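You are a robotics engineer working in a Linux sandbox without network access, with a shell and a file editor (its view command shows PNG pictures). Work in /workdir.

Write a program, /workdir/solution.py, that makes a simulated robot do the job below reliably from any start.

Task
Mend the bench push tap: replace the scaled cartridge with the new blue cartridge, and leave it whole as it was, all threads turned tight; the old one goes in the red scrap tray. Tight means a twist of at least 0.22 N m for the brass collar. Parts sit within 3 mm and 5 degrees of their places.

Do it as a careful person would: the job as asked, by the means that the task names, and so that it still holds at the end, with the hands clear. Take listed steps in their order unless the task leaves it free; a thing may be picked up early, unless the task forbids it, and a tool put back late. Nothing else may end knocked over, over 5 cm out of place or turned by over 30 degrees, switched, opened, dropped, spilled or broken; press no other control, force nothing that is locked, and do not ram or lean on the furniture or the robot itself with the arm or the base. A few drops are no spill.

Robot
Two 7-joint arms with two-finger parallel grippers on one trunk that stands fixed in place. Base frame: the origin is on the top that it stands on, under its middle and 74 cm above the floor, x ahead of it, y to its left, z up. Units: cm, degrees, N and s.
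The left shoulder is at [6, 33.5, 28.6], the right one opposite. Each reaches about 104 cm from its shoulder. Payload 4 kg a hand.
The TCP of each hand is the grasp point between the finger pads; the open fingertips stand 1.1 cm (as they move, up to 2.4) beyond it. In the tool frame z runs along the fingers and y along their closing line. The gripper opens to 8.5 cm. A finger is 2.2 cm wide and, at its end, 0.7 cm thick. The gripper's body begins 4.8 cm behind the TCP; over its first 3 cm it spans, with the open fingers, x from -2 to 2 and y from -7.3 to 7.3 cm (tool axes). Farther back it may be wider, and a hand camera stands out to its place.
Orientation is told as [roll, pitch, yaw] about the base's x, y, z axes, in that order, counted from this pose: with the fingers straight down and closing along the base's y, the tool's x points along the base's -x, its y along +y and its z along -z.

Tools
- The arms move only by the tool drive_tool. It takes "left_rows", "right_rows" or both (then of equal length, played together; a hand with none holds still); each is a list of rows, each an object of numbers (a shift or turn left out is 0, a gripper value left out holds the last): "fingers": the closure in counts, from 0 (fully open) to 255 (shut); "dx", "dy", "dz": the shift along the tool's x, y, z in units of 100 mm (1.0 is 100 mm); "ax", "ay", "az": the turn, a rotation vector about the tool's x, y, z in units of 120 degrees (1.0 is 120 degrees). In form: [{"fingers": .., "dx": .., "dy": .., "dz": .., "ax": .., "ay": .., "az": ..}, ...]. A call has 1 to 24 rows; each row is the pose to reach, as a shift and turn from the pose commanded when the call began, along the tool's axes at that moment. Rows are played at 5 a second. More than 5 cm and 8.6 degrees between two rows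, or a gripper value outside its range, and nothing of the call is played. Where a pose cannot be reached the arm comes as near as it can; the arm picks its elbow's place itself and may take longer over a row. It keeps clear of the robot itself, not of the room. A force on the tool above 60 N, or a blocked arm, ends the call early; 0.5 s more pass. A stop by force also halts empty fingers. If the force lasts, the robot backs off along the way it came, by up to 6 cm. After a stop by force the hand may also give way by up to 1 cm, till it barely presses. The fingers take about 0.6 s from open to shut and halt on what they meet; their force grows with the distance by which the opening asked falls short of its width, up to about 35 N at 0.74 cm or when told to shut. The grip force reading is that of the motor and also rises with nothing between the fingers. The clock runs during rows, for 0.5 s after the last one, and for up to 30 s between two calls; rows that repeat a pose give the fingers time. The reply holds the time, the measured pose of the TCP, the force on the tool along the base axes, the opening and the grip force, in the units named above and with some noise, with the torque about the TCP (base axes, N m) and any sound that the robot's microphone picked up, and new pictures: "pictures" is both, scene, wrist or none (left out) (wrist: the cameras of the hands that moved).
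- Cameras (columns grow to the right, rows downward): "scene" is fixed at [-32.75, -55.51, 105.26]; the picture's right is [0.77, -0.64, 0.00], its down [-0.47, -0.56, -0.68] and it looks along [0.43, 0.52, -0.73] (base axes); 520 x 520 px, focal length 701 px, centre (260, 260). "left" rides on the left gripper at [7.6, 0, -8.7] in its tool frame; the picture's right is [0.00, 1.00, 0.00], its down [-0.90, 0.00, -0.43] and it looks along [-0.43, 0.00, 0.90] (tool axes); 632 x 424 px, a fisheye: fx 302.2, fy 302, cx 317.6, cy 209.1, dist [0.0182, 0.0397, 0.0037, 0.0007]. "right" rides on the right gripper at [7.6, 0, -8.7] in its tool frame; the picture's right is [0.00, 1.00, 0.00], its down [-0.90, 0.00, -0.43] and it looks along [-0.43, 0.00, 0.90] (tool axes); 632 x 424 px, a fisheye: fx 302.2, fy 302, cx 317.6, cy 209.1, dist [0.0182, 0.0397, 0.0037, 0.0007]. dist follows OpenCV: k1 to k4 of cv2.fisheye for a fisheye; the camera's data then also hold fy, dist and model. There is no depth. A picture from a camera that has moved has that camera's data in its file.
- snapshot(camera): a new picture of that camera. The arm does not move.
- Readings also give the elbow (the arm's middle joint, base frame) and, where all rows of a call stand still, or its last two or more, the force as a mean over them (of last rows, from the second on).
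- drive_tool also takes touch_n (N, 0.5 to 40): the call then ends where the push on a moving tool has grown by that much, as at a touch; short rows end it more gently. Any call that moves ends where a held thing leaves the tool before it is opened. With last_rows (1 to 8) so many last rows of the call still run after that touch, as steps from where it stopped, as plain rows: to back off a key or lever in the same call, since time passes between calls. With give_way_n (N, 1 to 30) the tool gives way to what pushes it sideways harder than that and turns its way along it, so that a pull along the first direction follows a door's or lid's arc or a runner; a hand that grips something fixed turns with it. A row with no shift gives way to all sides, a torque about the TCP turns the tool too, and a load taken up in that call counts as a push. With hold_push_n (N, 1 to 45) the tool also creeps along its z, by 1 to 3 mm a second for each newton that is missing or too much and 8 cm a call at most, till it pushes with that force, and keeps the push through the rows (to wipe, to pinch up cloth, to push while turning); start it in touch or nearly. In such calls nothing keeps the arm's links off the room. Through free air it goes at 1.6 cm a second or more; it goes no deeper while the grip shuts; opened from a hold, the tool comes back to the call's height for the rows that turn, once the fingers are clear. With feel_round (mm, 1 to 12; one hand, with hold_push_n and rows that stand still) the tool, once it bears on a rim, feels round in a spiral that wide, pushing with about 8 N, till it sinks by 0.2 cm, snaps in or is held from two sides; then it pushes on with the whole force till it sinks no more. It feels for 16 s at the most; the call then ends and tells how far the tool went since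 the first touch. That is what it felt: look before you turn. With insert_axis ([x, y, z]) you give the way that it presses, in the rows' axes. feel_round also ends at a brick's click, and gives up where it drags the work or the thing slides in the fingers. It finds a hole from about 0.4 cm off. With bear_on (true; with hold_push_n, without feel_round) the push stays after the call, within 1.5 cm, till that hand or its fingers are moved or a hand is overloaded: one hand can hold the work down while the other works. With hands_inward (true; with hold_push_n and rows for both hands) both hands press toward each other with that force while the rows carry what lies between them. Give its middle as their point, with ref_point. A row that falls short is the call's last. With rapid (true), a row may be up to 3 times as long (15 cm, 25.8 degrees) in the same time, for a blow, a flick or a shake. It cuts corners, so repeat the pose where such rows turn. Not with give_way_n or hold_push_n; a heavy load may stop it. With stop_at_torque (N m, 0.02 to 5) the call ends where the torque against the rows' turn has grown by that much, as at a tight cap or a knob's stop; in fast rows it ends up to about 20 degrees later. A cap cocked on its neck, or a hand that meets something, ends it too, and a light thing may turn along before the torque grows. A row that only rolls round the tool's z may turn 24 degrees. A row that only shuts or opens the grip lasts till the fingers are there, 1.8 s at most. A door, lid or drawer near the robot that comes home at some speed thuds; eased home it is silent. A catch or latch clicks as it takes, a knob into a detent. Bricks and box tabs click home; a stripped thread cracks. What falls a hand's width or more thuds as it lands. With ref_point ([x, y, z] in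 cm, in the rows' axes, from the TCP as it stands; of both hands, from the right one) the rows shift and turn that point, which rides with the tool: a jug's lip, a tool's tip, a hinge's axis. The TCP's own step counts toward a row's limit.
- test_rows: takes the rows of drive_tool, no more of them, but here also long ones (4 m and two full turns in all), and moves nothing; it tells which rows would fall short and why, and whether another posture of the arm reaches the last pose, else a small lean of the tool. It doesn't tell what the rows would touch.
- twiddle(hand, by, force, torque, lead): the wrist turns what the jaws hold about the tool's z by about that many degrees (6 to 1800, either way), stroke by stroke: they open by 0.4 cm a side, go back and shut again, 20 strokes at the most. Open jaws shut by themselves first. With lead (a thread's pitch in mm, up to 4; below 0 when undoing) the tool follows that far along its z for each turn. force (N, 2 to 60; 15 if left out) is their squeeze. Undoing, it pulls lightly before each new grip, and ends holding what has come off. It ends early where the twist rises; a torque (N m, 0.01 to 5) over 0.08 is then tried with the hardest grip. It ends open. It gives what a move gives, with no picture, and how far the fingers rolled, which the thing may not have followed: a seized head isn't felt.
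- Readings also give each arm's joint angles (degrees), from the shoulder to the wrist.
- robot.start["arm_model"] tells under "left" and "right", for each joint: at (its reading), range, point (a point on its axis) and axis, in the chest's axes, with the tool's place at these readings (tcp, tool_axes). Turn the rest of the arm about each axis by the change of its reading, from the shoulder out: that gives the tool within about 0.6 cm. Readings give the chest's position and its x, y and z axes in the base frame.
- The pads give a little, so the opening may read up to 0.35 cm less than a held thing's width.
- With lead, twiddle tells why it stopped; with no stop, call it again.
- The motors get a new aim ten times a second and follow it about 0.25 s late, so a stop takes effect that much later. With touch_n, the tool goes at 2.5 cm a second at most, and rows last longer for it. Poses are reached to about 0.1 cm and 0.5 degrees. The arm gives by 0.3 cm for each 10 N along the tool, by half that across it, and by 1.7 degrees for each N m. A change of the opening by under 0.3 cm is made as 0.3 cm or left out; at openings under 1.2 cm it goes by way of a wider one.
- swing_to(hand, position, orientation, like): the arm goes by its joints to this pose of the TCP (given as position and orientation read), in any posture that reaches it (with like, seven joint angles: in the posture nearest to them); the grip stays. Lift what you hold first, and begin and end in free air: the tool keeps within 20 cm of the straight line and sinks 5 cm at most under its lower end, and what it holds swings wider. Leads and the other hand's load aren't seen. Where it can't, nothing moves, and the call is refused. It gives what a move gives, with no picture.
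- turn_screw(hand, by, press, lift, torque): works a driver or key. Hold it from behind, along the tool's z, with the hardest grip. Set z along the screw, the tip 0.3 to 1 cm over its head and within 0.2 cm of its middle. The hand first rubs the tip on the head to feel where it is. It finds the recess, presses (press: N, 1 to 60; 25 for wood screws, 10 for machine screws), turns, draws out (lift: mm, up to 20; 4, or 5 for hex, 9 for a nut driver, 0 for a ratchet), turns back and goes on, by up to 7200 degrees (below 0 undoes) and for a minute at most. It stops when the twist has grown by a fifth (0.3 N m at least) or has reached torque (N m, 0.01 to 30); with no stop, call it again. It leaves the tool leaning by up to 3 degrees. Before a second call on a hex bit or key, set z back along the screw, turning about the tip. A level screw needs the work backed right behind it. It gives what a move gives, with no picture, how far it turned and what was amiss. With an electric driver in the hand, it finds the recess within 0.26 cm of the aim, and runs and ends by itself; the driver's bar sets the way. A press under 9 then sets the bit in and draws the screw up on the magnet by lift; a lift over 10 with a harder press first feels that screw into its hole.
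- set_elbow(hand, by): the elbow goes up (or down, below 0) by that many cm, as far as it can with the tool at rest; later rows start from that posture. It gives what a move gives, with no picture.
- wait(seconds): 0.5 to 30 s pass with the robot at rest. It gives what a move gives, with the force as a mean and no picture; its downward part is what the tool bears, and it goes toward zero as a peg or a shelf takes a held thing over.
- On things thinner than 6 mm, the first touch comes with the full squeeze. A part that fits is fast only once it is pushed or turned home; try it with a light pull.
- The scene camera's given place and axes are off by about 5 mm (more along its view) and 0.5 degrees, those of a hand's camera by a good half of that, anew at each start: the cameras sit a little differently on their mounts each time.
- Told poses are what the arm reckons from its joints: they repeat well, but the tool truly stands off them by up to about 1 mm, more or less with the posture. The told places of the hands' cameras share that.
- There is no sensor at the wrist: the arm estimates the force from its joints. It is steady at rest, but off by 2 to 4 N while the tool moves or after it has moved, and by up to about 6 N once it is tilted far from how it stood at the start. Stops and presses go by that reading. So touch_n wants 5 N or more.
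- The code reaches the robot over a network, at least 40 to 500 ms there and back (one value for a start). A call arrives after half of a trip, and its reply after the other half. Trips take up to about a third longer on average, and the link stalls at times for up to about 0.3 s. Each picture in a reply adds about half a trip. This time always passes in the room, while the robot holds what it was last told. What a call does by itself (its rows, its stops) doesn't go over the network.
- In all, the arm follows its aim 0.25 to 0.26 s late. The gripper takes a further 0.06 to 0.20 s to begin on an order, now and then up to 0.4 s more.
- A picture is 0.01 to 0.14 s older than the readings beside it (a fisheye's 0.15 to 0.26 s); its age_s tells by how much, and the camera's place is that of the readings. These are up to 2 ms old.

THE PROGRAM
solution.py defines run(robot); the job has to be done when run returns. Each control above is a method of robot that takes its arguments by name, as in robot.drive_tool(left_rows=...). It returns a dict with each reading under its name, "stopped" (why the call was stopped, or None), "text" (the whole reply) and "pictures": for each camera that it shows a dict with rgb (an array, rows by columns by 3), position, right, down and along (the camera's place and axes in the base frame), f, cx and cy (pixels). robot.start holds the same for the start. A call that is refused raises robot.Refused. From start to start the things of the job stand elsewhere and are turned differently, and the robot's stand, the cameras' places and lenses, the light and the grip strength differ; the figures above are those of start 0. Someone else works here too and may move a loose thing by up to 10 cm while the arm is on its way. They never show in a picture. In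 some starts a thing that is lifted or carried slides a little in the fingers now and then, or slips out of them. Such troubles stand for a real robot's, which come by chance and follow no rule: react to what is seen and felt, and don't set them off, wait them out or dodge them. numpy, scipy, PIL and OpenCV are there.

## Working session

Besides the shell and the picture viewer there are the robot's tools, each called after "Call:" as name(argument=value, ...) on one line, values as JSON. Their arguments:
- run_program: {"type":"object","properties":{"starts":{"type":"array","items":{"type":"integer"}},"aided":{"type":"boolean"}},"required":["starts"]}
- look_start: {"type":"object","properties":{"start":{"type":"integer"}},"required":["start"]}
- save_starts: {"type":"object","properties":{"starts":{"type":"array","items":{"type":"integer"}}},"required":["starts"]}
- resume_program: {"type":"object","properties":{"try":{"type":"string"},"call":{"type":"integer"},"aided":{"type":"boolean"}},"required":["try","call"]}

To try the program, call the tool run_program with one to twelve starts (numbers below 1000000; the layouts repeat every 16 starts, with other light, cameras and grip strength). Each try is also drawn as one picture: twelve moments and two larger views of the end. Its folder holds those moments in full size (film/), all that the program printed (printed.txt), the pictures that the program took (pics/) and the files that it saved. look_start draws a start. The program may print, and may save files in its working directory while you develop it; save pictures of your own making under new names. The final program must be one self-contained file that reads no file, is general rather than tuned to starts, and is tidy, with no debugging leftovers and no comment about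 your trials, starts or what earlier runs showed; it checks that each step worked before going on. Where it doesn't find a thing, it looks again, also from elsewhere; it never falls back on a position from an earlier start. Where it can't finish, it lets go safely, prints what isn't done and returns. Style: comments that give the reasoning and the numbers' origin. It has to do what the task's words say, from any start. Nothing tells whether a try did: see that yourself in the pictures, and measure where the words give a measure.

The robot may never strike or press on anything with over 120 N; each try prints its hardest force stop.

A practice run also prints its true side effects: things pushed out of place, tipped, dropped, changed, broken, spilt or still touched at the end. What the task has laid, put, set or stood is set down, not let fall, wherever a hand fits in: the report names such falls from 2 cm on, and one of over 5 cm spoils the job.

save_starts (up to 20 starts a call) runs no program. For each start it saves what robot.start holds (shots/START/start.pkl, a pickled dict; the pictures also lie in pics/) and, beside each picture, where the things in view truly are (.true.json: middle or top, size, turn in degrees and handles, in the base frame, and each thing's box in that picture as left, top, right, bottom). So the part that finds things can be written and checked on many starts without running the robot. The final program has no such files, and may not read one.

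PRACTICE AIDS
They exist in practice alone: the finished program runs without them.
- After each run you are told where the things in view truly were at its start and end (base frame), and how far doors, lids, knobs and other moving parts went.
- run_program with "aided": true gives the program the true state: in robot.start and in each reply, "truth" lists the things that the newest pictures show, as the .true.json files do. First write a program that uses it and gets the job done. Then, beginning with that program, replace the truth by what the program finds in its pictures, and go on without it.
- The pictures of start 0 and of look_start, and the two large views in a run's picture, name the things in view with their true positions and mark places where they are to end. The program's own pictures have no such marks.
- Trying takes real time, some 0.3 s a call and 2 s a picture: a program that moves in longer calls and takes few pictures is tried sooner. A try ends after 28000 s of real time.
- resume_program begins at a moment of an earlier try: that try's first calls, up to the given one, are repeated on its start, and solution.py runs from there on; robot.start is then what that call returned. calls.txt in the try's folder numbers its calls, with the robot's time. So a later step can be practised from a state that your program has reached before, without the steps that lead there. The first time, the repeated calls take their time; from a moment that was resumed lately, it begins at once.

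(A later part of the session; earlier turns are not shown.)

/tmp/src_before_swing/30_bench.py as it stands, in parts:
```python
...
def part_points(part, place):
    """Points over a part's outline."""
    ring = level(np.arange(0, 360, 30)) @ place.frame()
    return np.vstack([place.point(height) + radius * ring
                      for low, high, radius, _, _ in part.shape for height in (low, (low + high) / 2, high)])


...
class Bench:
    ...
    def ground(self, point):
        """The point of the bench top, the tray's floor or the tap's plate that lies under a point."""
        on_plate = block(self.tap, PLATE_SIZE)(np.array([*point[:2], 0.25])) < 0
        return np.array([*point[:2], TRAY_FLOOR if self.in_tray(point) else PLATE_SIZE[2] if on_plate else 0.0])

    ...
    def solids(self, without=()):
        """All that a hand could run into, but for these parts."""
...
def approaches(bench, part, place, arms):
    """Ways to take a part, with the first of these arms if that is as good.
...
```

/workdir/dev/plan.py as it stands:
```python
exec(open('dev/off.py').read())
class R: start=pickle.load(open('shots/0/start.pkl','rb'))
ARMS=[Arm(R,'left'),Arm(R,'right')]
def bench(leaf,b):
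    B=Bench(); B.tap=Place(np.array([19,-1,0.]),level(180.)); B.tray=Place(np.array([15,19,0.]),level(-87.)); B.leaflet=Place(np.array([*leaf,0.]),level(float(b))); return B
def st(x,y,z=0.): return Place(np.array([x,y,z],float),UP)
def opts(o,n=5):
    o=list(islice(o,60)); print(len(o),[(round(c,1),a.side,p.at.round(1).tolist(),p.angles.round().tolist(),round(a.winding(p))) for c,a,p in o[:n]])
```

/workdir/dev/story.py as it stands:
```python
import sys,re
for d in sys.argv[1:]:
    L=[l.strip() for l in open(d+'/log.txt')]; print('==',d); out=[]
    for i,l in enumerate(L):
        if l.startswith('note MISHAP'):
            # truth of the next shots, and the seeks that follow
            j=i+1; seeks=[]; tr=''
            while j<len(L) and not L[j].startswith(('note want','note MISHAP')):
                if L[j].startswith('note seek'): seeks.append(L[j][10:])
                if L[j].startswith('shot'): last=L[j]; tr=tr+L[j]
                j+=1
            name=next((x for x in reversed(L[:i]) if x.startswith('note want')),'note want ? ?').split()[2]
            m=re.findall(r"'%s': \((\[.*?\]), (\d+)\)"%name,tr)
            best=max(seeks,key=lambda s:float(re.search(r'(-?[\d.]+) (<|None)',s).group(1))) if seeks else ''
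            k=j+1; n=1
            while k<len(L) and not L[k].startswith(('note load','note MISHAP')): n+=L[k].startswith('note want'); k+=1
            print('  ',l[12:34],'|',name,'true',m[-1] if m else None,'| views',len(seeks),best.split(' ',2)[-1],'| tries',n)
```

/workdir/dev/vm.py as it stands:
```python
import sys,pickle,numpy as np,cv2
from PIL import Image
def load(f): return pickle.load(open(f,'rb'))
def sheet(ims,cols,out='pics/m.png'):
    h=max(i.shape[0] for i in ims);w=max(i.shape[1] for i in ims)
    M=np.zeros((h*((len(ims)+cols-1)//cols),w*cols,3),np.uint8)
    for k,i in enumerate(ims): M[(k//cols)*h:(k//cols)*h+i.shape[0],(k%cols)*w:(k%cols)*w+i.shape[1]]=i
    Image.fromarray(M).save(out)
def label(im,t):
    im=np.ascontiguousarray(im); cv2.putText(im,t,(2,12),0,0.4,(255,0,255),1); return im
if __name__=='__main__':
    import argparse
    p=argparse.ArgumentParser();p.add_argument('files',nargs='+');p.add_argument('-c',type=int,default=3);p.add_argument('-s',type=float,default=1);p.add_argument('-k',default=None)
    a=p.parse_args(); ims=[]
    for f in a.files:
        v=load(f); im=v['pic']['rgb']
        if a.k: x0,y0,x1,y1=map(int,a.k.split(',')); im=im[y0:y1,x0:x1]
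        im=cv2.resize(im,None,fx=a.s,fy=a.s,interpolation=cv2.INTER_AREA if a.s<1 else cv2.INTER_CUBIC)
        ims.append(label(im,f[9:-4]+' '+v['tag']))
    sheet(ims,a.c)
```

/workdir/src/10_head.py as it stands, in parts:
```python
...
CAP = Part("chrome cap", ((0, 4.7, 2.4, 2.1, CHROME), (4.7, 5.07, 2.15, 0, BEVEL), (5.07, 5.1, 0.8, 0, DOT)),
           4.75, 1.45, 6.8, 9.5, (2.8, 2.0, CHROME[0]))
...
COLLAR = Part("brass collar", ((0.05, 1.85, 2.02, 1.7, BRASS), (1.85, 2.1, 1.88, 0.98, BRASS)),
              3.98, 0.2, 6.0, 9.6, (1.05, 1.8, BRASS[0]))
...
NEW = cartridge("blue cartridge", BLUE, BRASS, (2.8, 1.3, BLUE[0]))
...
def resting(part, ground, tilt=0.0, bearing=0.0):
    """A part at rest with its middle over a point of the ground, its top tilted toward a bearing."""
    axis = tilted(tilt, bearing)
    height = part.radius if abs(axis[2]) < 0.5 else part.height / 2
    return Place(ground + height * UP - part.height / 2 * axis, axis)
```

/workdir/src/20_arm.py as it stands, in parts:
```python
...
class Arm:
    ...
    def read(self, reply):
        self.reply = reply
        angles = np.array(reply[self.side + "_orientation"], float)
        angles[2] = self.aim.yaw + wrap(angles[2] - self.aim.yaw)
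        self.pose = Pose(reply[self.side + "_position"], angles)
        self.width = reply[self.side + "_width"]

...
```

Call:
run_program(starts=[33,34,35,39,42,43,66,200,201,202,203,204], aided=true)

```text
start 33: the program ran to its end; ended at 853 s after 531 calls; force stops 0; side effects: none; picture: runs/027_start33/film.png
truly, at the start (base frame, cm): blue cartridge middle [15.6, -22.9, 3.2], turned 138.0 degrees; chrome push cap middle [19.0, -1.0, 12.1], turned -90.0 degrees; scrap top [15.0, 19.0, 0.4], turned -87.0 degrees; push tap leaflet middle [36.4, -3.0, 13.3], turned -82.0 degrees; tank hood middle [18.5, -40.5, 1.7], turned -86.0 degrees; dispenser tank body middle [18.5, -51.0, 7.6], turned -90.0 degrees
truly, at the end (base frame, cm): blue cartridge middle [19.1, -13.9, 1.5], turned 124.0 degrees; brass collar middle [8.9, -14.0, 1.1], turned -72.0 degrees; chrome push cap middle [-1.1, -12.0, 2.6], turned -89.0 degrees; scaled cartridge middle [15.2, 17.9, 3.6], turned -35.0 degrees; scrap top [15.0, 19.0, 0.4], turned -87.0 degrees; dispenser tank body middle [18.5, -51.0, 7.6], turned -90.0 degrees; dispenser leaflet middle [38.9, -66.0, 13.3], turned -90.0 degrees
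The scaled cartridge: injected drop.
The blue cartridge: injected drop.
The blue cartridge: injected drop.
Stopped: the blue cartridge could not be stood up. Not done: fit the blue cartridge; screw the brass collar tight; press the chrome cap on.

start 34: the program ran to its end; ended at 478 s after 197 calls; force stops 0; side effects: pt cap on the floor; picture: runs/027_start34/film.png
truly, at the start (base frame, cm): blue cartridge middle [7.8, 3.8, 3.2], turned -44.0 degrees; chrome push cap middle [19.0, -1.0, 12.1], turned -90.0 degrees; scrap top [15.0, 19.0, 0.4], turned -87.0 degrees; push tap leaflet middle [36.0, -4.8, 13.3], turned -86.0 degrees
truly, at the end (base frame, cm): blue cartridge middle [7.8, 3.8, 3.2], turned -44.0 degrees; brass collar middle [19.0, -1.0, 10.7], turned -90.0 degrees; chrome push cap middle [-20.1, -19.6, -71.4], turned -163.0 degrees; scaled cartridge middle [19.0, -1.0, 10.6], turned -90.0 degrees; scrap top [15.0, 19.0, 0.4], turned -87.0 degrees; dispenser tank body middle [18.5, -51.0, 7.6], turned -90.0 degrees; dispenser leaflet middle [38.9, -66.0, 13.3], turned -90.0 degrees
The chrome cap: injected drop.
Stopped: the chrome cap could not be gripped. Not done: take the chrome cap off; unscrew the brass collar; put the scaled cartridge in the tray; fit the blue cartridge; screw the brass collar tight; press the chrome cap on.

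start 35: the program ran to its end; ended at 1094 s after 554 calls; force stops 0; side effects: none; picture: runs/027_start35/film.png
truly, at the start (base frame, cm): blue cartridge middle [9.4, -8.1, 3.2], turned -117.0 degrees; chrome push cap middle [19.0, -1.0, 12.1], turned -90.0 degrees; scrap top [15.0, 19.0, 0.4], turned -87.0 degrees; push tap leaflet middle [37.5, -10.5, 13.3], turned -85.0 degrees; red scrap tray middle [15.0, 19.0, 1.6], turned -87.0 degrees
truly, at the end (base frame, cm): chrome push cap middle [19.0, -1.0, 12.1], turned 147.0 degrees; scaled cartridge middle [14.9, 18.1, 3.6], turned -56.0 degrees; scrap top [15.0, 19.0, 0.4], turned -87.0 degrees; dispenser tank body middle [18.5, -51.0, 7.6], turned -90.0 degrees; dispenser leaflet middle [38.9, -66.0, 13.3], turned -90.0 degrees
The chrome cap: injected drop.
The brass collar: injected drop.
The brass collar: injected drop.
The blue cartridge: injected drop.
The chrome cap: injected drop.
The tap is mended.

start 39: the program ran to its end; ended at 829 s after 501 calls; force stops 0; side effects: none; picture: runs/027_start39/film.png
truly, at the start (base frame, cm): blue cartridge middle [5.7, -14.3, 3.2], turned -110.0 degrees; chrome push cap middle [19.0, -1.0, 12.1], turned -90.0 degrees; scrap top [15.0, 19.0, 0.4], turned -87.0 degrees; push tap leaflet middle [39.7, -8.3, 13.3], turned -90.0 degrees
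truly, at the end (base frame, cm): chrome push cap middle [19.0, -1.0, 12.1], turned -90.0 degrees; scaled cartridge middle [14.9, 18.0, 3.6], turned -78.0 degrees; scrap top [15.0, 19.0, 0.4], turned -87.0 degrees; dispenser tank body middle [18.5, -51.0, 7.6], turned -90.0 degrees; dispenser leaflet middle [38.9, -66.0, 13.3], turned -90.0 degrees
The chrome cap: injected drop.
The chrome cap: injected drop.
The brass collar: injected drop.
The blue cartridge: injected drop.
The blue cartridge: injected drop.
The tap is mended.

start 42: the program ran to its end; ended at 738 s after 437 calls; force stops 0; side effects: none; picture: runs/027_start42/film.png
truly, at the start (base frame, cm): blue cartridge middle [25.4, -3.8, 3.2], turned 9.0 degrees; chrome push cap middle [19.0, -1.0, 12.1], turned -90.0 degrees; scrap top [15.0, 19.0, 0.4], turned -87.0 degrees; push tap leaflet middle [39.1, 3.3, 13.3], turned -92.0 degrees; red scrap tray middle [15.0, 19.0, 1.6], turned -87.0 degrees
truly, at the end (base frame, cm): chrome push cap middle [19.0, -1.0, 12.1], turned -88.0 degrees; scaled cartridge middle [15.2, 17.9, 3.6], turned -79.0 degrees; scrap top [15.0, 19.0, 0.4], turned -87.0 degrees; dispenser tank body middle [18.5, -51.0, 7.6], turned -90.0 degrees; dispenser leaflet middle [38.9, -66.0, 13.3], turned -90.0 degrees
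The brass collar: injected drop.
The brass collar: injected drop.
The chrome cap: injected drop.
The chrome cap: injected drop.
The tap is mended.

start 43: the program ran to its end; ended at 890 s after 482 calls; force stops 0; side effects: none; picture: runs/027_start43/film.png
truly, at the start (base frame, cm): blue cartridge middle [18.9, 8.4, 3.2], turned 79.0 degrees; chrome push cap middle [19.0, -1.0, 12.1], turned -90.0 degrees; scrap top [15.0, 19.0, 0.4], turned -87.0 degrees; push tap leaflet middle [35.7, 3.3, 13.3], turned -85.0 degrees; red scrap tray middle [15.0, 19.0, 1.6], turned -87.0 degrees
truly, at the end (base frame, cm): chrome push cap middle [19.0, -1.0, 12.1], turned -92.0 degrees; scaled cartridge middle [15.0, 19.0, 3.6], turned -48.0 degrees; scrap top [15.0, 19.0, 0.4], turned -87.0 degrees; dispenser tank body middle [18.5, -51.0, 7.6], turned -90.0 degrees; dispenser leaflet middle [38.9, -66.0, 13.3], turned -90.0 degrees
The brass collar: injected drop.
The brass collar: injected drop.
The chrome cap: injected drop.
The tap is mended.

start 66: the program ran to its end; ended at 545 s after 341 calls; force stops 0; side effects: none; picture: runs/027_start66/film.png
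truly, at the start (base frame, cm): blue cartridge middle [7.8, 3.8, 3.2], turned -44.0 degrees; chrome push cap middle [19.0, -1.0, 12.1], turned -90.0 degrees; scrap top [15.0, 19.0, 0.4], turned -87.0 degrees; push tap leaflet middle [36.0, -4.8, 13.3], turned -86.0 degrees
truly, at the end (base frame, cm): chrome push cap middle [19.0, -1.0, 12.1], turned -90.0 degrees; scaled cartridge middle [15.1, 17.9, 3.6], turned -78.0 degrees; scrap top [15.0, 19.0, 0.4], turned -87.0 degrees; dispenser tank body middle [18.5, -51.0, 7.6], turned -90.0 degrees; dispenser leaflet middle [38.9, -66.0, 13.3], turned -90.0 degrees
The tap is mended.

start 200: the program ran to its end; ended at 761 s after 466 calls; force stops 0; side effects: none; picture: runs/027_start200/film.png
truly, at the start (base frame, cm): blue cartridge middle [9.0, -21.2, 3.2], turned 67.0 degrees; chrome push cap middle [19.0, -1.0, 12.1], turned -90.0 degrees; scrap top [15.0, 19.0, 0.4], turned -87.0 degrees; push tap leaflet middle [34.7, -9.3, 13.3], turned -91.0 degrees
truly, at the end (base frame, cm): chrome push cap middle [19.0, -1.0, 12.1], turned -30.0 degrees; scaled cartridge middle [15.3, 17.7, 3.6], turned -73.0 degrees; scrap top [15.0, 19.0, 0.4], turned -87.0 degrees; dispenser tank body middle [18.5, -51.0, 7.6], turned -90.0 degrees; dispenser leaflet middle [38.9, -66.0, 13.3], turned -90.0 degrees
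The scaled cartridge: injected drop.
The scaled cartridge: injected drop.
The chrome cap: injected drop.
The chrome cap: injected drop.
The tap is mended.

start 201: the program ran to its end; ended at 642 s after 406 calls; force stops 0; side effects: none; picture: runs/027_start201/film.png
truly, at the start (base frame, cm): blue cartridge middle [22.5, -22.9, 3.2], turned 146.0 degrees; chrome push cap middle [19.0, -1.0, 12.1], turned -90.0 degrees; scrap top [15.0, 19.0, 0.4], turned -87.0 degrees; push tap leaflet middle [38.0, -10.3, 13.3], turned -91.0 degrees; red scrap tray middle [15.0, 19.0, 1.6], turned -87.0 degrees
truly, at the end (base frame, cm): chrome push cap middle [19.0, -1.0, 12.1], turned -73.0 degrees; scaled cartridge middle [15.1, 18.0, 3.6], turned -76.0 degrees; scrap top [15.0, 19.0, 0.4], turned -87.0 degrees; dispenser tank body middle [18.5, -51.0, 7.6], turned -90.0 degrees; dispenser leaflet middle [38.9, -66.0, 13.3], turned -90.0 degrees
The chrome cap: injected drop.
The blue cartridge: injected drop.
The tap is mended.

start 202: the program ran to its end; ended at 967 s after 576 calls; force stops 0; side effects: none; picture: runs/027_start202/film.png
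truly, at the start (base frame, cm): blue cartridge middle [25.4, -3.8, 3.2], turned 9.0 degrees; chrome push cap middle [19.0, -1.0, 12.1], turned -90.0 degrees; scrap top [15.0, 19.0, 0.4], turned -87.0 degrees; push tap leaflet middle [39.1, 3.3, 13.3], turned -92.0 degrees
truly, at the end (base frame, cm): blue cartridge middle [4.0, -8.9, 1.5], turned 74.0 degrees; brass collar middle [11.0, -17.1, 1.1], turned -106.0 degrees; chrome push cap middle [21.1, -17.0, 2.6], turned -109.0 degrees; scaled cartridge middle [15.1, 17.9, 3.6], turned -78.0 degrees; scrap top [15.0, 19.0, 0.4], turned -87.0 degrees; dispenser tank body middle [18.5, -51.0, 7.6], turned -90.0 degrees; dispenser leaflet middle [38.9, -66.0, 13.3], turned -90.0 degrees
The brass collar: injected drop.
The brass collar: injected drop.
The blue cartridge: injected drop.
Stopped: the blue cartridge could not be gripped. Not done: fit the blue cartridge; screw the brass collar tight; press the chrome cap on.

start 203: the program ran to its end; ended at 649 s after 384 calls; force stops 0; side effects: none; picture: runs/027_start203/film.png
truly, at the start (base frame, cm): blue cartridge middle [18.9, 8.4, 3.2], turned 79.0 degrees; chrome push cap middle [19.0, -1.0, 12.1], turned -90.0 degrees; scrap top [15.0, 19.0, 0.4], turned -87.0 degrees; push tap leaflet middle [35.7, 3.3, 13.3], turned -85.0 degrees; red scrap tray middle [15.0, 19.0, 1.6], turned -87.0 degrees
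truly, at the end (base frame, cm): chrome push cap middle [19.0, -1.0, 12.1], turned -118.0 degrees; scaled cartridge middle [15.1, 18.1, 3.6], turned -75.0 degrees; scrap top [15.0, 19.0, 0.4], turned -87.0 degrees; dispenser tank body middle [18.5, -51.0, 7.6], turned -90.0 degrees; dispenser leaflet middle [38.9, -66.0, 13.3], turned -90.0 degrees
The chrome cap: injected drop.
The brass collar: it slipped out of the fingers.
The tap is mended.

start 204: the program ran to its end; ended at 1079 s after 592 calls; force stops 0; side effects: none; picture: runs/027_start204/film.png
truly, at the start (base frame, cm): blue cartridge middle [10.6, -15.3, 3.2], turned -170.0 degrees; chrome push cap middle [19.0, -1.0, 12.1], turned -90.0 degrees; scrap top [15.0, 19.0, 0.4], turned -87.0 degrees; push tap leaflet middle [38.5, -8.0, 13.3], turned -86.0 degrees
truly, at the end (base frame, cm): blue cartridge middle [19.0, -1.0, 10.6], turned 80.0 degrees; brass collar middle [-181.3, -8.4, -72.0], turned 169.0 degrees; chrome push cap middle [19.9, -14.0, 2.6], turned -94.0 degrees; scaled cartridge middle [15.1, 18.0, 3.6], turned -77.0 degrees; scrap top [15.0, 19.0, 0.4], turned -87.0 degrees; dispenser tank body middle [18.5, -51.0, 7.6], turned -90.0 degrees; dispenser leaflet middle [38.9, -66.0, 13.3], turned -90.0 degrees
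The blue cartridge: injected drop.
The blue cartridge: injected drop.
The blue cartridge: it slipped out of the fingers.
The brass collar: injected drop.
The brass collar: the brass collar was not found.
The brass collar: the brass collar was not found.
The brass collar: the brass collar was not found.
The brass collar: the brass collar was not found.
Stopped: the brass collar kept going wrong. Not done: screw the brass collar tight; press the chrome cap on.
```

```bash
cd /workdir; python dev/story.py runs/027_start* | cut -c1-200; grep -n "note" runs/027_start33/log.txt | sed -n '/MISHAP/,$p' | grep -v "tray" | tail -90 | cut -c1-130
```

```text
== runs/027_start200
   injected drop | scaled true ('[19.0, -1.0, 10.6]', '0') | views 1 0.64 <[18.88, -0.83, 7.7] t0 b0> | tries 1
   injected drop | scaled true ('[19.0, -1.0, 10.6]', '0') | views 1 0.64 <[18.88, -0.88, 7.7] t0 b0> | tries 1
   injected drop | chrome true ('[19.0, -1.0, 12.2]', '0') | views 2 0.65 <[19.07, -1.13, 9.8] t0 b0> | tries 1
   injected drop | chrome true ('[18.4, -0.7, 12.9]', '17') | views 2 0.41 <[18.44, -0.2, 9.8] t0 b0> | tries 2
== runs/027_start201
   injected drop | chrome true ('[19.0, -1.0, 12.2]', '0') | views 1 0.45 <[19.03, -1.11, 9.8] t0 b0> | tries 1
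   injected drop | blue true ('[22.5, -22.8, 3.2]', '0') | views 1 0.48 <[22.61, -22.69, 0.0] t0 b0> | tries 1
== runs/027_start202
   injected drop | brass true ('[15.6, -10.9, 2.0]', '90') | views 1 0.44 <[16.27, -11.86, 2.02] t90 b122> | tries 1
   injected drop | brass true ('[19.7, -8.5, 2.0]', '90') | views 1 0.47 <[19.29, -7.53, 2.02] t90 b-59> | tries 2
   injected drop | blue true ('[4.0, -8.9, 1.5]', '84') | views 1 0.58 <[7.14, -9.9, 1.22] t84 b164> | tries 2
== runs/027_start203
   injected drop | chrome true ('[19.0, -1.0, 12.2]', '0') | views 2 0.51 <[18.87, -1.06, 9.8] t0 b0> | tries 1
   it slipped out of the  | brass true ('[10.6, -15.7, 1.1]', '0') | views 1 0.59 <[10.69, -15.65, 0.0] t0 b0> | tries 1
== runs/027_start204
   injected drop | blue true ('[10.6, -15.0, 3.2]', '0') | views 1 0.52 <[10.48, -14.88, 0.0] t0 b0> | tries 1
   injected drop | blue true ('[7.8, -10.5, 1.5]', '84') | views 1 0.72 <[9.28, -12.94, 1.22] t84 b121> | tries 1
   it slipped out of the  | blue true ('[9.9, -12.5, 1.5]', '84') | views 1 0.65 <[7.14, -13.65, 1.22] t84 b20> | tries 1
   injected drop | brass true None | views 10 0.12 <[19.49, -0.35, 11.2] t43 b175> | tries 1
   the brass collar was n | brass true None | views 10 0.13 <[19.5, -0.24, 11.2] t43 b-164> | tries 1
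   the brass collar was n | brass true None | views 10 0.13 <[19.38, -0.04, 11.2] t43 b-146> | tries 1
   the brass collar was n | brass true None | views 10 0.12 <[19.08, -0.6, 11.2] t43 b147> | tries 1
   the brass collar was n | brass true None | views 0  | tries 1
== runs/027_start33
   injected drop | scaled true ('[17.9, 4.8, 3.8]', '0') | views 1 0.51 <[17.9, 4.78, 0.5] t0 b0> | tries 1
   injected drop | blue true ('[15.9, -18.6, 1.5]', '84') | views 1 0.65 <[15.79, -21.71, 1.22] t84 b87> | tries 2
   injected drop | blue true ('[18.3, -8.2, 1.6]', '100') | views 1 0.47 <[18.8, -5.25, 1.22] t84 b-99> | tries 1
== runs/027_start34
   injected drop | chrome true ('[-20.1, -19.6, -71.4]', '180') | views 10 0.27 <[18.25, -0.49, 11.1] t43 b8> | tries 8
== runs/027_start35
   injected drop | chrome true ('[19.0, -1.0, 12.2]', '0') | views 1 0.44 <[18.85, -0.99, 9.8] t0 b0> | tries 1
   injected drop | brass true ('[19.0, -1.0, 11.1]', '0') | views 1 0.55 <[19.05, -0.99, 9.9] t0 b0> | tries 1
   injected drop | brass true ('[19.0, -1.0, 11.1]', '0') | views 1 0.56 <[19.05, -0.96, 9.9] t0 b0> | tries 1
   injected drop | blue true ('[9.4, -8.2, 3.2]', '0') | views 1 0.57 <[9.41, -8.29, 0.0] t0 b0> | tries 1
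   injected drop | chrome true ('[26.2, -13.9, 3.2]', '139') | views 2 0.47 <[24.52, -13.9, 5.1] t180 b0> | tries 4
== runs/027_start39
   injected drop | chrome true ('[19.0, -1.0, 12.2]', '0') | views 1 0.47 <[18.95, -1.05, 9.8] t0 b0> | tries 1
   injected drop | chrome true ('[19.0, -1.0, 12.2]', '0') | views 1 0.48 <[18.92, -1.07, 9.8] t0 b0> | tries 1
   injected drop | brass true ('[19.0, -1.0, 11.1]', '0') | views 1 0.53 <[19.07, -1.05, 9.9] t0 b0> | tries 1
   injected drop | blue true ('[10.0, -14.2, 1.5]', '84') | views 1 0.58 <[7.06, -14.38, 1.22] t84 b4> | tries 1
   injected drop | blue true ('[10.4, -13.1, 1.5]', '84') | views 1 0.61 <[7.42, -12.71, 1.22] t84 b-6> | tries 1
== runs/027_start42
   injected drop | brass true ('[19.0, -1.0, 11.1]', '0') | views 1 0.55 <[19.18, -1.01, 9.9] t0 b0> | tries 1
   injected drop | brass true ('[14.2, -7.4, 1.4]', '10') | views 1 0.59 <[14.32, -7.49, 0.0] t0 b0> | tries 1
   injected drop | chrome true ('[18.1, -14.0, 2.6]', '0') | views 1 0.82 <[18.25, -13.93, 0.0] t0 b0> | tries 1
   injected drop | chrome true ('[18.4, -14.2, 2.6]', '0') | views 1 0.82 <[18.53, -14.12, 0.0] t0 b0> | tries 1
== runs/027_start43
   injected drop | brass true ('[9.0, -12.8, 1.1]', '0') | views 1 0.59 <[9.0, -12.74, 0.0] t0 b0> | tries 1
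   injected drop | brass true ('[3.0, -13.6, 1.1]', '180') | views 4 0.49 <[2.92, -13.48, 0.0] t0 b0> | tries 2
   injected drop | chrome true ('[19.1, -14.2, 2.6]', '0') | views 1 0.8 <[19.08, -14.03, 0.0] t0 b0> | tries 1
== runs/027_start66
286:   note load 0.56 <[0.0, 0.0, 3.71] t179 b-180> <[-1.01, -11.99, -0.08] t0 b173>
290:   note still chrome cap 0.84 <[-0.98, -12.06, 0.0] t0 b0>
291:   note want blue cartridge <[15.83, -21.78, 1.22] t84 b87>
292:   note chosen left [16.11, -16.66, 3.15] [0.0, 0.0, 86.88]
296:   note still blue cartridge 0.69 <[15.83, -21.75, 1.22] t84 b87>
298:   note still brass collar 0.63 <[8.96, -13.9, 0.0] t0 b0>
304:   note still blue cartridge 0.58 <[15.79, -21.84, 1.22] t84 b87>
309:   note load 0.75 <[5.24, 0.0, 1.99] t97 b180> <[15.81, -21.78, 8.63] t83 b87>
310:   note set down left [17.14, -12.93, 3.15] [0.0, 0.64, 150.05]
313:   note load 0.77 <[5.28, 0.0, 2.02] t97 b-180> <[21.72, -15.48, 8.7] t84 b150>
318:   note load 0.7 <[5.3, 0.0, 1.99] t97 b-180> <[21.74, -15.46, 1.14] t84 b150>
322:   note still blue cartridge 0.7 <[21.7, -15.55, 1.22] t84 b149>
323:   note want blue cartridge <[21.7, -15.55, 1.22] t84 b149>
326:   note chosen right [16.5, -12.38, 2.99] [0.0, -30.0, -31.29]
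331:   note still blue cartridge 0.64 <[21.59, -15.34, 1.22] t84 b149>
333:   note still brass collar 0.56 <[9.02, -13.93, 0.0] t0 b0>
339:   note still blue cartridge 0.42 <[21.55, -15.39, 1.22] t84 b149>
344:   note load 0.39 <[-4.4, -0.0, 4.58] t127 b-0> <[21.54, -15.32, 8.73] t84 b148>
345:   note set down right [18.37, -15.74, 6.31] [0.0, 50.0, -202.17]
349:   note load 0.6 <[-4.35, 0.0, 4.61] t127 b-0> <[19.02, -16.03, 7.47] t3 b-21>
354:   note load 0.6 <[-4.35, 0.0, 4.61] t127 b-0> <[19.02, -16.03, 7.47] t3 b-21>
356:   note set down right [19.48, -14.56, 6.3] [0.0, 50.0, -49.23]
360:   note load 0.6 <[-4.09, 0.0, 4.48] t127 b0> <[18.95, -13.93, 7.78] t3 b133>
362:   note still brass collar 0.62 <[8.74, -13.78, 0.0] t0 b0>
366:   note load 0.56 <[-4.07, 0.0, 4.4] t127 b0> <[19.06, -13.96, 0.58] t4 b132>
370:   note still blue cartridge 0.68 <[18.98, -13.81, 0.0] t0 b0>
371:   note want blue cartridge <[18.98, -13.81, 0.0] t0 b0>
374:   note chosen left [18.98, -13.81, 6.33] [0.0, 0.0, 45.09]
379:   note still blue cartridge 0.59 <[19.14, -14.06, 0.0] t0 b0>
381:   note still brass collar 0.7 <[8.99, -13.96, 0.0] t0 b0>
387:   note still blue cartridge 0.49 <[19.17, -14.03, 0.0] t0 b0>
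392:   note load 0.66 <[-0.14, -0.0, 6.41] t179 b-0> <[19.23, -13.94, 7.39] t1 b-126>
393:   note INJECT blue cartridge [19.01, -1.07, 19.81]
395:   note MISHAP injected drop
399:   note seek blue cartridge 0.47 <[18.8, -5.25, 1.22] t84 b-99>
400:   note want blue cartridge <[18.8, -5.25, 1.22] t84 b-99>
401:   note chosen left [17.91, -10.67, 3.14] [0.0, -10.0, 80.62]
405:   note still blue cartridge 0.33 <[18.72, -5.42, 1.22] t84 b-97>
407:   note still brass collar 0.67 <[8.96, -13.96, 0.0] t0 b0>
413:   note still blue cartridge 0.19 <[20.29, -6.45, 1.22] t84 b-115>
418:   note load 0.41 <[-4.99, -0.0, 3.12] t105 b0> <[18.74, -5.46, 8.38] t84 b-100>
419:   note set down left [16.99, -15.16, 3.48] [0.0, -9.5, 30.05]
422:   note load 0.36 <[-5.0, 0.0, 3.06] t106 b0> <[21.67, -12.44, 8.8] t84 b-150>
424:   note still brass collar 0.67 <[9.02, -13.96, 0.0] t0 b0>
428:   note load 0.38 <[-5.01, -0.0, 3.01] t106 b-0> <[21.67, -12.43, 0.96] t84 b-150>
432:   note still blue cartridge 0.66 <[22.49, -11.93, 1.22] t84 b-149>
433:   note want blue cartridge <[22.49, -11.93, 1.22] t84 b-149>
434:   note chosen left [18.08, -14.53, 3.15] [0.0, 0.0, 30.55]
438:   note still blue cartridge 0.7 <[22.48, -11.88, 1.22] t84 b-149>
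440:   note still brass collar 0.72 <[9.02, -14.0, 0.0] t0 b0>
445:   note still blue cartridge 0.55 <[22.49, -11.93, 1.22] t84 b-149>
450:   note load 0.57 <[-5.12, -0.0, 1.93] t96 b-0> <[22.44, -11.81, 8.63] t84 b-149>
451:   note set down left [17.28, -14.99, 3.19] [0.0, 0.41, 30.05]
454:   note load 0.52 <[-5.12, -0.0, 1.93] t96 b0> <[21.68, -12.41, 8.7] t84 b-150>
456:   note still brass collar 0.71 <[9.02, -14.0, 0.0] t0 b0>
460:   note load 0.64 <[-5.12, -0.0, 1.93] t95 b-0> <[21.68, -12.43, 1.15] t84 b-150>
464:   note still blue cartridge 0.71 <[21.65, -12.49, 1.22] t84 b-150>
465:   note want blue cartridge <[21.65, -12.49, 1.22] t84 b-150>
466:   note chosen left [17.22, -15.05, 3.15] [0.0, 0.0, 30.02]
470:   note still blue cartridge 0.7 <[21.68, -12.49, 1.22] t84 b-150>
472:   note still brass collar 0.71 <[9.05, -14.0, 0.0] t0 b0>
478:   note still blue cartridge 0.54 <[21.65, -12.49, 1.22] t84 b-150>
483:   note load 0.54 <[-5.13, -0.0, 1.89] t96 b0> <[21.68, -12.45, 8.73] t84 b-150>
484:   note set down left [17.27, -15.0, 3.14] [0.0, 0.31, 30.05]
487:   note load 0.53 <[-5.13, -0.0, 1.89] t96 b0> <[21.68, -12.45, 8.73] t84 b-150>
489:   note still brass collar 0.71 <[9.02, -14.0, 0.0] t0 b0>
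493:   note load 0.65 <[-5.13, -0.0, 1.92] t96 b0> <[21.74, -12.44, 1.22] t84 b-150>
497:   note still blue cartridge 0.71 <[21.78, -12.4, 1.22] t84 b-149>
498:   note want blue cartridge <[21.78, -12.4, 1.22] t84 b-149>
499:   note chosen left [17.38, -15.03, 3.15] [0.0, 0.0, 30.91]
503:   note still blue cartridge 0.71 <[21.74, -12.44, 1.22] t84 b-149>
505:   note still brass collar 0.71 <[8.99, -13.96, 0.0] t0 b0>
511:   note still blue cartridge 0.54 <[21.74, -12.44, 1.22] t84 b-149>
516:   note load 0.55 <[-5.17, 0.0, 1.9] t96 b0> <[21.74, -12.42, 8.71] t84 b-149>
517:   note set down left [17.24, -15.02, 3.16] [0.0, 0.41, 30.05]
520:   note load 0.54 <[-5.17, 0.0, 1.9] t95 b0> <[21.66, -12.45, 8.75] t84 b-150>
522:   note still brass collar 0.72 <[9.02, -14.0, 0.0] t0 b0>
526:   note load 0.65 <[-5.16, 0.0, 1.9] t96 b-0> <[21.67, -12.54, 1.21] t83 b-150>
530:   note still blue cartridge 0.71 <[21.78, -12.59, 1.22] t84 b-150>
531:   note want blue cartridge <[21.78, -12.59, 1.22] t84 b-150>
532:   note chosen left [17.33, -15.11, 3.15] [0.0, 0.0, 29.55]
536:   note still blue cartridge 0.71 <[21.75, -12.59, 1.22] t84 b-150>
538:   note still brass collar 0.7 <[9.02, -14.0, 0.0] t0 b0>
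543:   note still blue cartridge 0.55 <[21.72, -12.59, 1.22] t84 b-150>
548:   note load 0.53 <[-5.07, 0.0, 1.91] t96 b0> <[21.71, -12.58, 8.73] t84 b-151>
549:   note set down left [17.31, -14.98, 3.15] [0.0, 0.2, 30.05]
552:   note load 0.54 <[-5.08, -0.0, 1.85] t95 b-0> <[21.64, -12.43, 8.76] t84 b-150>
554:   note still brass collar 0.71 <[9.02, -14.0, 0.0] t0 b0>
558:   note load 0.64 <[-5.08, -0.0, 1.85] t95 b0> <[21.75, -12.42, 1.23] t84 b-150>
562:   note still blue cartridge 0.69 <[21.83, -12.4, 1.22] t84 b-150>
```

```bash
cd /workdir && grep -n "note" runs/027_start202/log.txt | grep -v "tray" | tail -22 | cut -c1-130; echo; grep -n "note" runs/027_start33/log.txt | sed -n '/MISHAP/,$p' | grep -v "tray" | sed -n 22,42p | cut -c1-130; echo;  grep -n "note\|inject" runs/027_start34/log.txt | sed -n '/INJECT/,$p' | grep -v "tray" | head -40 | cut -c1-150
```

```text
596:   note still chrome cap 0.73 <[21.15, -17.02, 0.0] t0 b0>
597:   note still blue cartridge 0.59 <[7.04, -9.79, 1.22] t84 b164>
601:   note still brass collar 0.62 <[11.02, -17.11, 0.0] t0 b0>
606:   note load 0.55 <[0.05, -0.0, 2.5] t180 b180> <[11.03, -17.09, 7.38] t0 b-12>
607:   note set down left [12.03, -14.99, 2.5] [0.0, -0.41, 21.83]
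610:   note load 0.57 <[0.05, 0.0, 2.5] t180 b180> <[12.06, -15.0, 7.45] t0 b-172>
612:   note still blue cartridge 0.59 <[7.04, -9.82, 1.22] t84 b164>
616:   note load 0.67 <[0.07, 0.0, 2.5] t180 b-180> <[11.98, -15.04, -0.03] t0 b47>
620:   note still brass collar 0.64 <[12.08, -15.16, 0.0] t0 b0>
621:   note want blue cartridge <[7.04, -9.82, 1.22] t84 b164>
624:   note make room brass collar
625:   note want brass collar <[12.08, -15.16, 0.0] t0 b0>
626:   note chosen left [12.08, -15.16, 2.41] [0.0, 0.0, 21.9]
631:   note still brass collar 0.64 <[12.05, -15.13, 0.0] t0 b0>
633:   note still blue cartridge 0.59 <[7.04, -9.82, 1.22] t84 b164>
637:   note still brass collar 0.63 <[12.05, -15.16, 0.0] t0 b0>
642:   note load 0.54 <[0.02, -0.0, 2.39] t180 b180> <[12.0, -15.15, 7.49] t0 b40>
643:   note set down left [11.0, -17.0, 2.39] [0.0, -0.41, 20.44]
646:   note load 0.54 <[0.02, -0.0, 2.48] t180 b-180> <[11.01, -16.99, 7.42] t0 b-66>
648:   note still blue cartridge 0.57 <[7.0, -9.82, 1.22] t84 b164>
652:   note load 0.66 <[0.02, -0.0, 2.45] t180 b180> <[10.97, -17.04, -0.04] t0 b-62>
656:   note still brass collar 0.65 <[11.04, -17.1, 0.0] t0 b0>

256:   note want chrome cap <[18.98, -14.11, 0.0] t0 b0>
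257:   note chosen left [18.98, -14.11, 3.55] [0.0, 0.0, 44.99]
262:   note still chrome cap 0.8 <[19.01, -14.14, 0.0] t0 b0>
264:   note still brass collar 0.7 <[8.99, -13.96, 0.0] t0 b0>
265:   note still blue cartridge 0.63 <[15.83, -21.78, 1.22] t84 b87>
271:   note still chrome cap 0.53 <[19.04, -14.11, 0.0] t0 b0>
276:   note load 0.54 <[-0.05, 0.0, 3.72] t179 b180> <[19.05, -14.03, 7.35] t1 b53>
277:   note set down left [-1.07, -12.08, 3.71] [0.0, -0.83, 50.95]
280:   note load 0.56 <[-0.02, -0.0, 3.71] t179 b-180> <[-1.06, -11.94, 7.53] t0 b34>
282:   note still brass collar 0.58 <[9.02, -13.96, 0.0] t0 b0>
286:   note load 0.56 <[0.0, 0.0, 3.71] t179 b-180> <[-1.01, -11.99, -0.08] t0 b173>
290:   note still chrome cap 0.84 <[-0.98, -12.06, 0.0] t0 b0>
291:   note want blue cartridge <[15.83, -21.78, 1.22] t84 b87>
292:   note chosen left [16.11, -16.66, 3.15] [0.0, 0.0, 86.88]
296:   note still blue cartridge 0.69 <[15.83, -21.75, 1.22] t84 b87>
298:   note still brass collar 0.63 <[8.96, -13.9, 0.0] t0 b0>
304:   note still blue cartridge 0.58 <[15.79, -21.84, 1.22] t84 b87>
309:   note load 0.75 <[5.24, 0.0, 1.99] t97 b180> <[15.81, -21.78, 8.63] t83 b87>
310:   note set down left [17.14, -12.93, 3.15] [0.0, 0.64, 150.05]
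313:   note load 0.77 <[5.28, 0.0, 2.02] t97 b-180> <[21.72, -15.48, 8.7] t84 b150>
318:   note load 0.7 <[5.3, 0.0, 1.99] t97 b-180> <[21.74, -15.46, 1.14] t84 b150>

68:   note INJECT chrome cap [16.94, -14.06, 20.55]
69: 139.2 l inject  [16.91, -14.04, 18.21] [-0.1, -0.6, 43.0] F [-2.2, -0.9, 0.9] Tz -0.11 w 0.0 g 34.5 j7 17.9 ez 54.7  
70:   note MISHAP injected drop
74:   note seek chrome cap 0.26 <[19.23, -1.99, 11.1] t43 b-17>
77:   note seek chrome cap 0.15 <[18.05, -1.49, 11.1] t43 b-176>
80:   note seek chrome cap 0.27 <[18.25, -0.49, 11.1] t43 b8>
83:   note seek chrome cap 0.18 <[26.34, -22.56, 5.1] t180 b0>
86:   note seek chrome cap 0.15 <[19.09, -0.08, 11.1] t43 b108>
92:   note seek chrome cap 0.19 <[20.29, -1.27, 11.1] t43 b63>
95:   note seek chrome cap 0.26 <[17.86, -1.16, 11.1] t43 b-125>
98:   note seek chrome cap 0.13 <[-3.87, 16.68, 2.4] t90 b-90>
101:   note seek chrome cap 0.16 <[13.35, -27.41, 2.4] t90 b1>
104:   note seek chrome cap 0.23 <[12.78, -27.67, 2.4] t90 b0>
105:   note want chrome cap <[18.25, -0.49, 11.1] t43 b8>
106:   note chosen left [20.23, -0.21, 14.35] [0.0, 0.0, 8.04]
110:   note still chrome cap 0.21 <[18.1, -1.37, 11.1] t43 b-23>
111:   note want chrome cap <[18.1, -1.37, 11.1] t43 b-23>
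112:   note chosen left [19.94, -2.16, 14.35] [0.0, 0.0, -23.21]
116:   note still chrome cap 0.22 <[18.29, -0.26, 11.1] t43 b-25>
117:   note want chrome cap <[18.29, -0.26, 11.1] t43 b-25>
118:   note chosen left [20.1, -1.1, 14.35] [0.0, 0.0, -25.0]
122:   note still chrome cap 0.24 <[18.63, 0.78, 11.1] t43 b-29>
123:   note want chrome cap <[18.63, 0.78, 11.1] t43 b-29>
124:   note chosen left [20.38, -0.2, 14.35] [0.0, 0.0, -29.46]
128:   note still chrome cap 0.24 <[18.78, 1.27, 11.1] t43 b-27>
129:   note want chrome cap <[18.78, 1.27, 11.1] t43 b-27>
130:   note chosen left [20.56, 0.37, 14.35] [0.0, 0.0, -26.79]
134:   note still chrome cap 0.23 <[18.72, 1.24, 11.1] t43 b-25>
138:   note still chrome cap 0.1 <[17.02, 2.87, 11.1] t43 b-24>
142:   note want chrome cap <[18.72, 1.24, 11.1] t43 b-25>
143:   note chosen left [20.53, 0.4, 14.35] [0.0, 0.0, -25.0]
147:   note still chrome cap 0.24 <[18.79, 1.32, 11.1] t43 b-28>
151:   note still chrome cap 0.08 <[17.28, 2.6, 11.1] t43 b-31>
155:   note want chrome cap <[18.79, 1.32, 11.1] t43 b-28>
156:   note chosen left [20.56, 0.4, 14.35] [0.0, 0.0, -27.68]
160:   note still chrome cap 0.24 <[18.75, 1.32, 11.1] t43 b-25>
164:   note still chrome cap 0.1 <[17.04, 2.99, 11.1] t43 b-25>
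168:   note want chrome cap <[18.75, 1.32, 11.1] t43 b-25>
169:   note chosen left [20.57, 0.49, 14.35] [0.0, 0.0, -24.55]
173:   note still chrome cap 0.24 <[18.76, 1.31, 11.1] t43 b-27>
```

View /workdir/runs/027_start202/film.png

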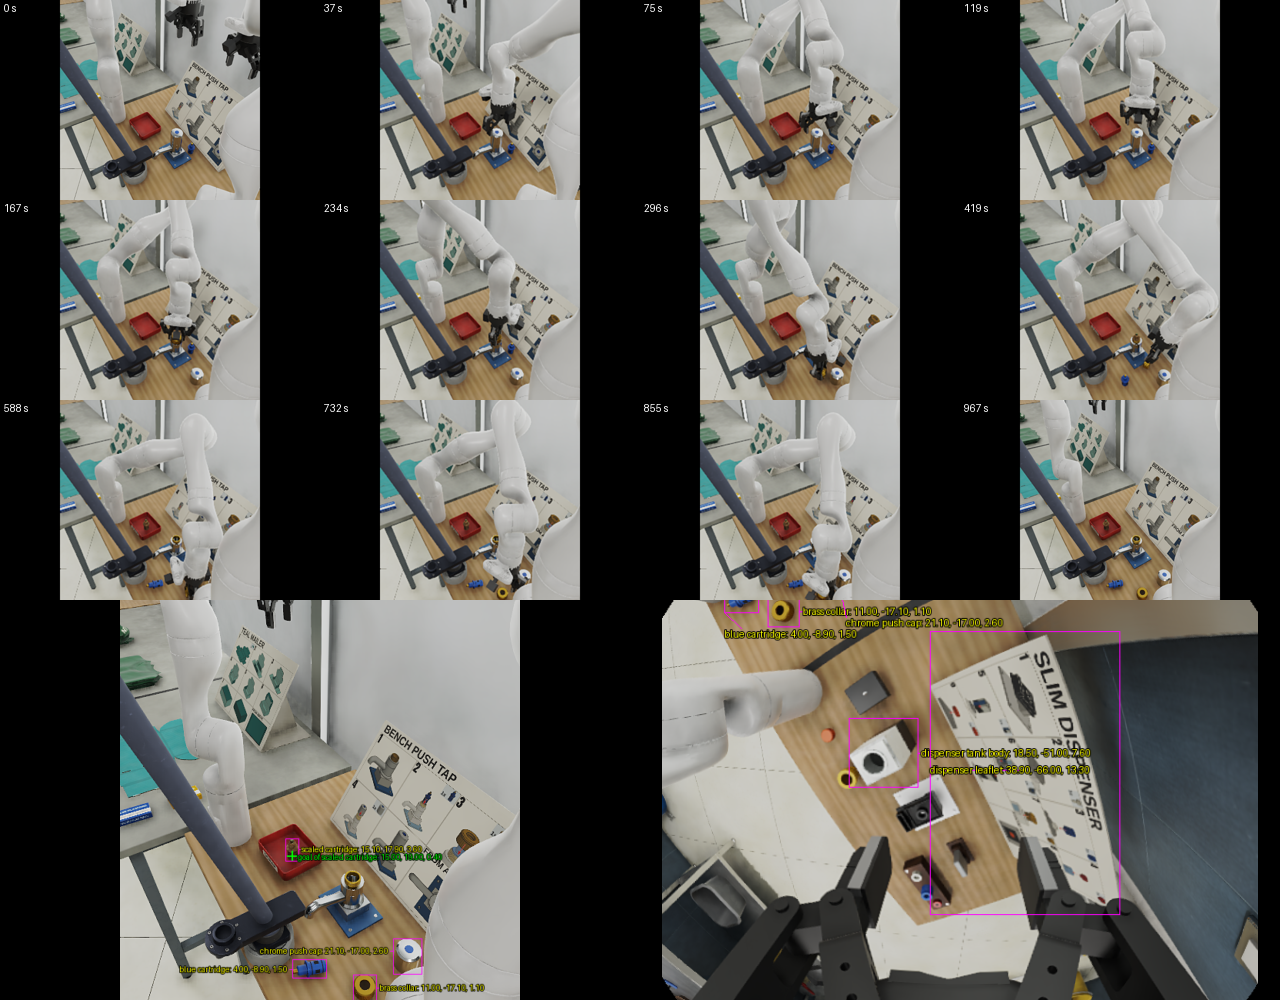

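```bash
cd /workdir && cat dev/off.py | head -20; cat > /tmp/p5.py <<'EOF'
exec(open('dev/plan.py').read())
B=bench((29,-3),4)
for part in (NEW,COLLAR,CAP):
    print(part.name,'lying: share of bearings with no approach (of those that fit), x down, y across -26..14')
    for x in range(28,-3,-3):
        row=''
        for y in range(-26,15,3):
            ok=n=0
            for b in range(0,360 if part is NEW else 180,30):
                p=resting(part,B.ground(np.array([x,y,0.])),part.lying_tilt,b)
                if min(s(part_points(part,p)).min() for s in B.solids())<-0.2: continue
                n+=1; ok+=bool(approaches(B,part,p,ARMS))
            row+='   .' if not n else '%4d'%(100*(n-ok)/n)
        print('%3d'%x,row)
EOF
timeout 560 python /tmp/p5.py
```

```text
import sys,glob,pickle,os; sys.path.insert(0,'dev')
from functools import partial
for f in ('10_head','20_arm','30_bench','40_eyes'): exec(open(f'src/{f}.py').read())
from vm import sheet,label
import calib0
np.set_printoptions(precision=2,suppress=True,linewidth=200)
NAME={CAP:'chrome push cap',COLLAR:'brass collar',OLD:'scaled cartridge',NEW:'blue cartridge'}
def run_data(d):
    V=calib0.loadrun(d); C={s:calib0.calibrate([v for v in V if v['side']==s and v['tag'] in('calibrate','overview')])[0] for s in('left','right')}
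    b=Bench(); b.tap=Place(np.array([19,-1,0.]),level(180.)); b.tray=Place(np.array([15,19,0.]),level(-87.))
    for v in V:
        v['T']={t['name']:t for t in v['truth']}; v['c']=C[v['side']]
        t=v['T'].get('push tap leaflet')
        if t: b.leaflet=Place(np.array(t['centre'][:2]+[0.0]) - 9.65 * level(t['yaw'] + 90), level(t['yaw'] + 90))
    return V,b
def picture(v): return Picture(v['pic'],Pose(v['at'],v['angles']),v['width'],v['c'])
def show(pic,draw,place,s=3,half=65,solids=()):
    o=draw(place,pic.eye); u=pic.pixels(o.points); vis=pic.shows(o.points,solids); c=np.round(u.mean(0)).astype(int)
    x0,y0=np.clip(c[0]-half,0,632-2*half),np.clip(c[1]-half,0,424-2*half)
    im=cv2.resize(pic.shot['rgb'][y0:y0+2*half,x0:x0+2*half],None,fx=s,fy=s,interpolation=cv2.INTER_CUBIC)
blue cartridge lying: share of bearings with no approach (of those that fit), x down, y across -26..14
 28   33  66  77  75 100 100 100 100 100 100   .   .   .   .
 25    0   0   0   0   0   0  27  88 100 100  80  36  41  58
 22    0   0   0   0   0   0  77  50   .   .  71  55  41  58
 19    0   0   0   0   0   0  77   .   .   . 100  44  58  83
 16   50   0   0   0   0   0  80 100   .   .  85  50  66  75
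 13   50  33   0   0   0   0  50  81 100 100  70   8  66  91
 10   63  50  25   0   0   0  41  75 100  91  75  33  50  58
  7  100  41  16   0   0   0  50  75 100 100  75  58  16  58
  4  100  50  25   0   0   0  58 100   .   .   .  66  25   0
  1   58  41   8   0   0  16  58   .   .   .   . 100  41   0
 -2   50  25   0   0   0  16  58   .   .   .   . 100  50   0
brass collar lying: share of bearings with no approach (of those that fit), x down, y across -26..14
 28   16  50  66  66  83  83 100 100 100   .   .   .   .   .
 25    0   0   0   0   0   0   0  66 100 100  83  33  33  50
 22    0   0   0   0   0   0  40  66   .   .  50  16  50  66
 19    0   0   0   0   0   0  60 100   .   .  75  16  83  66
 16    0   0   0   0   0   0  60 100   .   .  66  33  83  50
 13   16   0   0   0   0   0  50 100 100 100  83   0  83  50
 10   50   0   0   0   0   0  50 100 100 100  66  16  66  83
  7   66  16   0   0   0   0  66 100 100 100  83  50  33  66
  4   66  16   0   0   0  16  66 100   .   .   .  50   0   0
  1   50  16   0   0   0  16 100   .   .   .   .  66  16   0
 -2   33   0   0   0   0  33 100   .   .   .   .  66  16   0
chrome cap lying: share of bearings with no approach (of those that fit), x down, y across -26..14
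 28   16  60  75 100 100 100 100   .   .   .   .   .   .   .
 25    0   0   0   0   0   0  33  75 100 100  83  33  50  50
 22    0   0   0   0   0   0 100   .   .   . 100  16  50  66
 19    0   0   0   0   0   0 100   .   .   . 100  16  66  66
 16    0   0   0   0   0   0 100   .   .   . 100  16  83  33
 13   16   0   0   0   0   0  60 100 100 100  66  16  66  50
 10   66   0   0   0   0   0  50 100 100 100  66  33  50  66
  7    .  16   0   0   0   0  66 100 100 100  83  50  33  66
  4    .  16   0   0   0  16  66   .   .   .   .  50   0   0
  1   50  16   0   0   0  16 100   .   .   .   .   .  16   0
 -2   33   0   0   0   0  33 100   .   .   .   . 100  16   0
```

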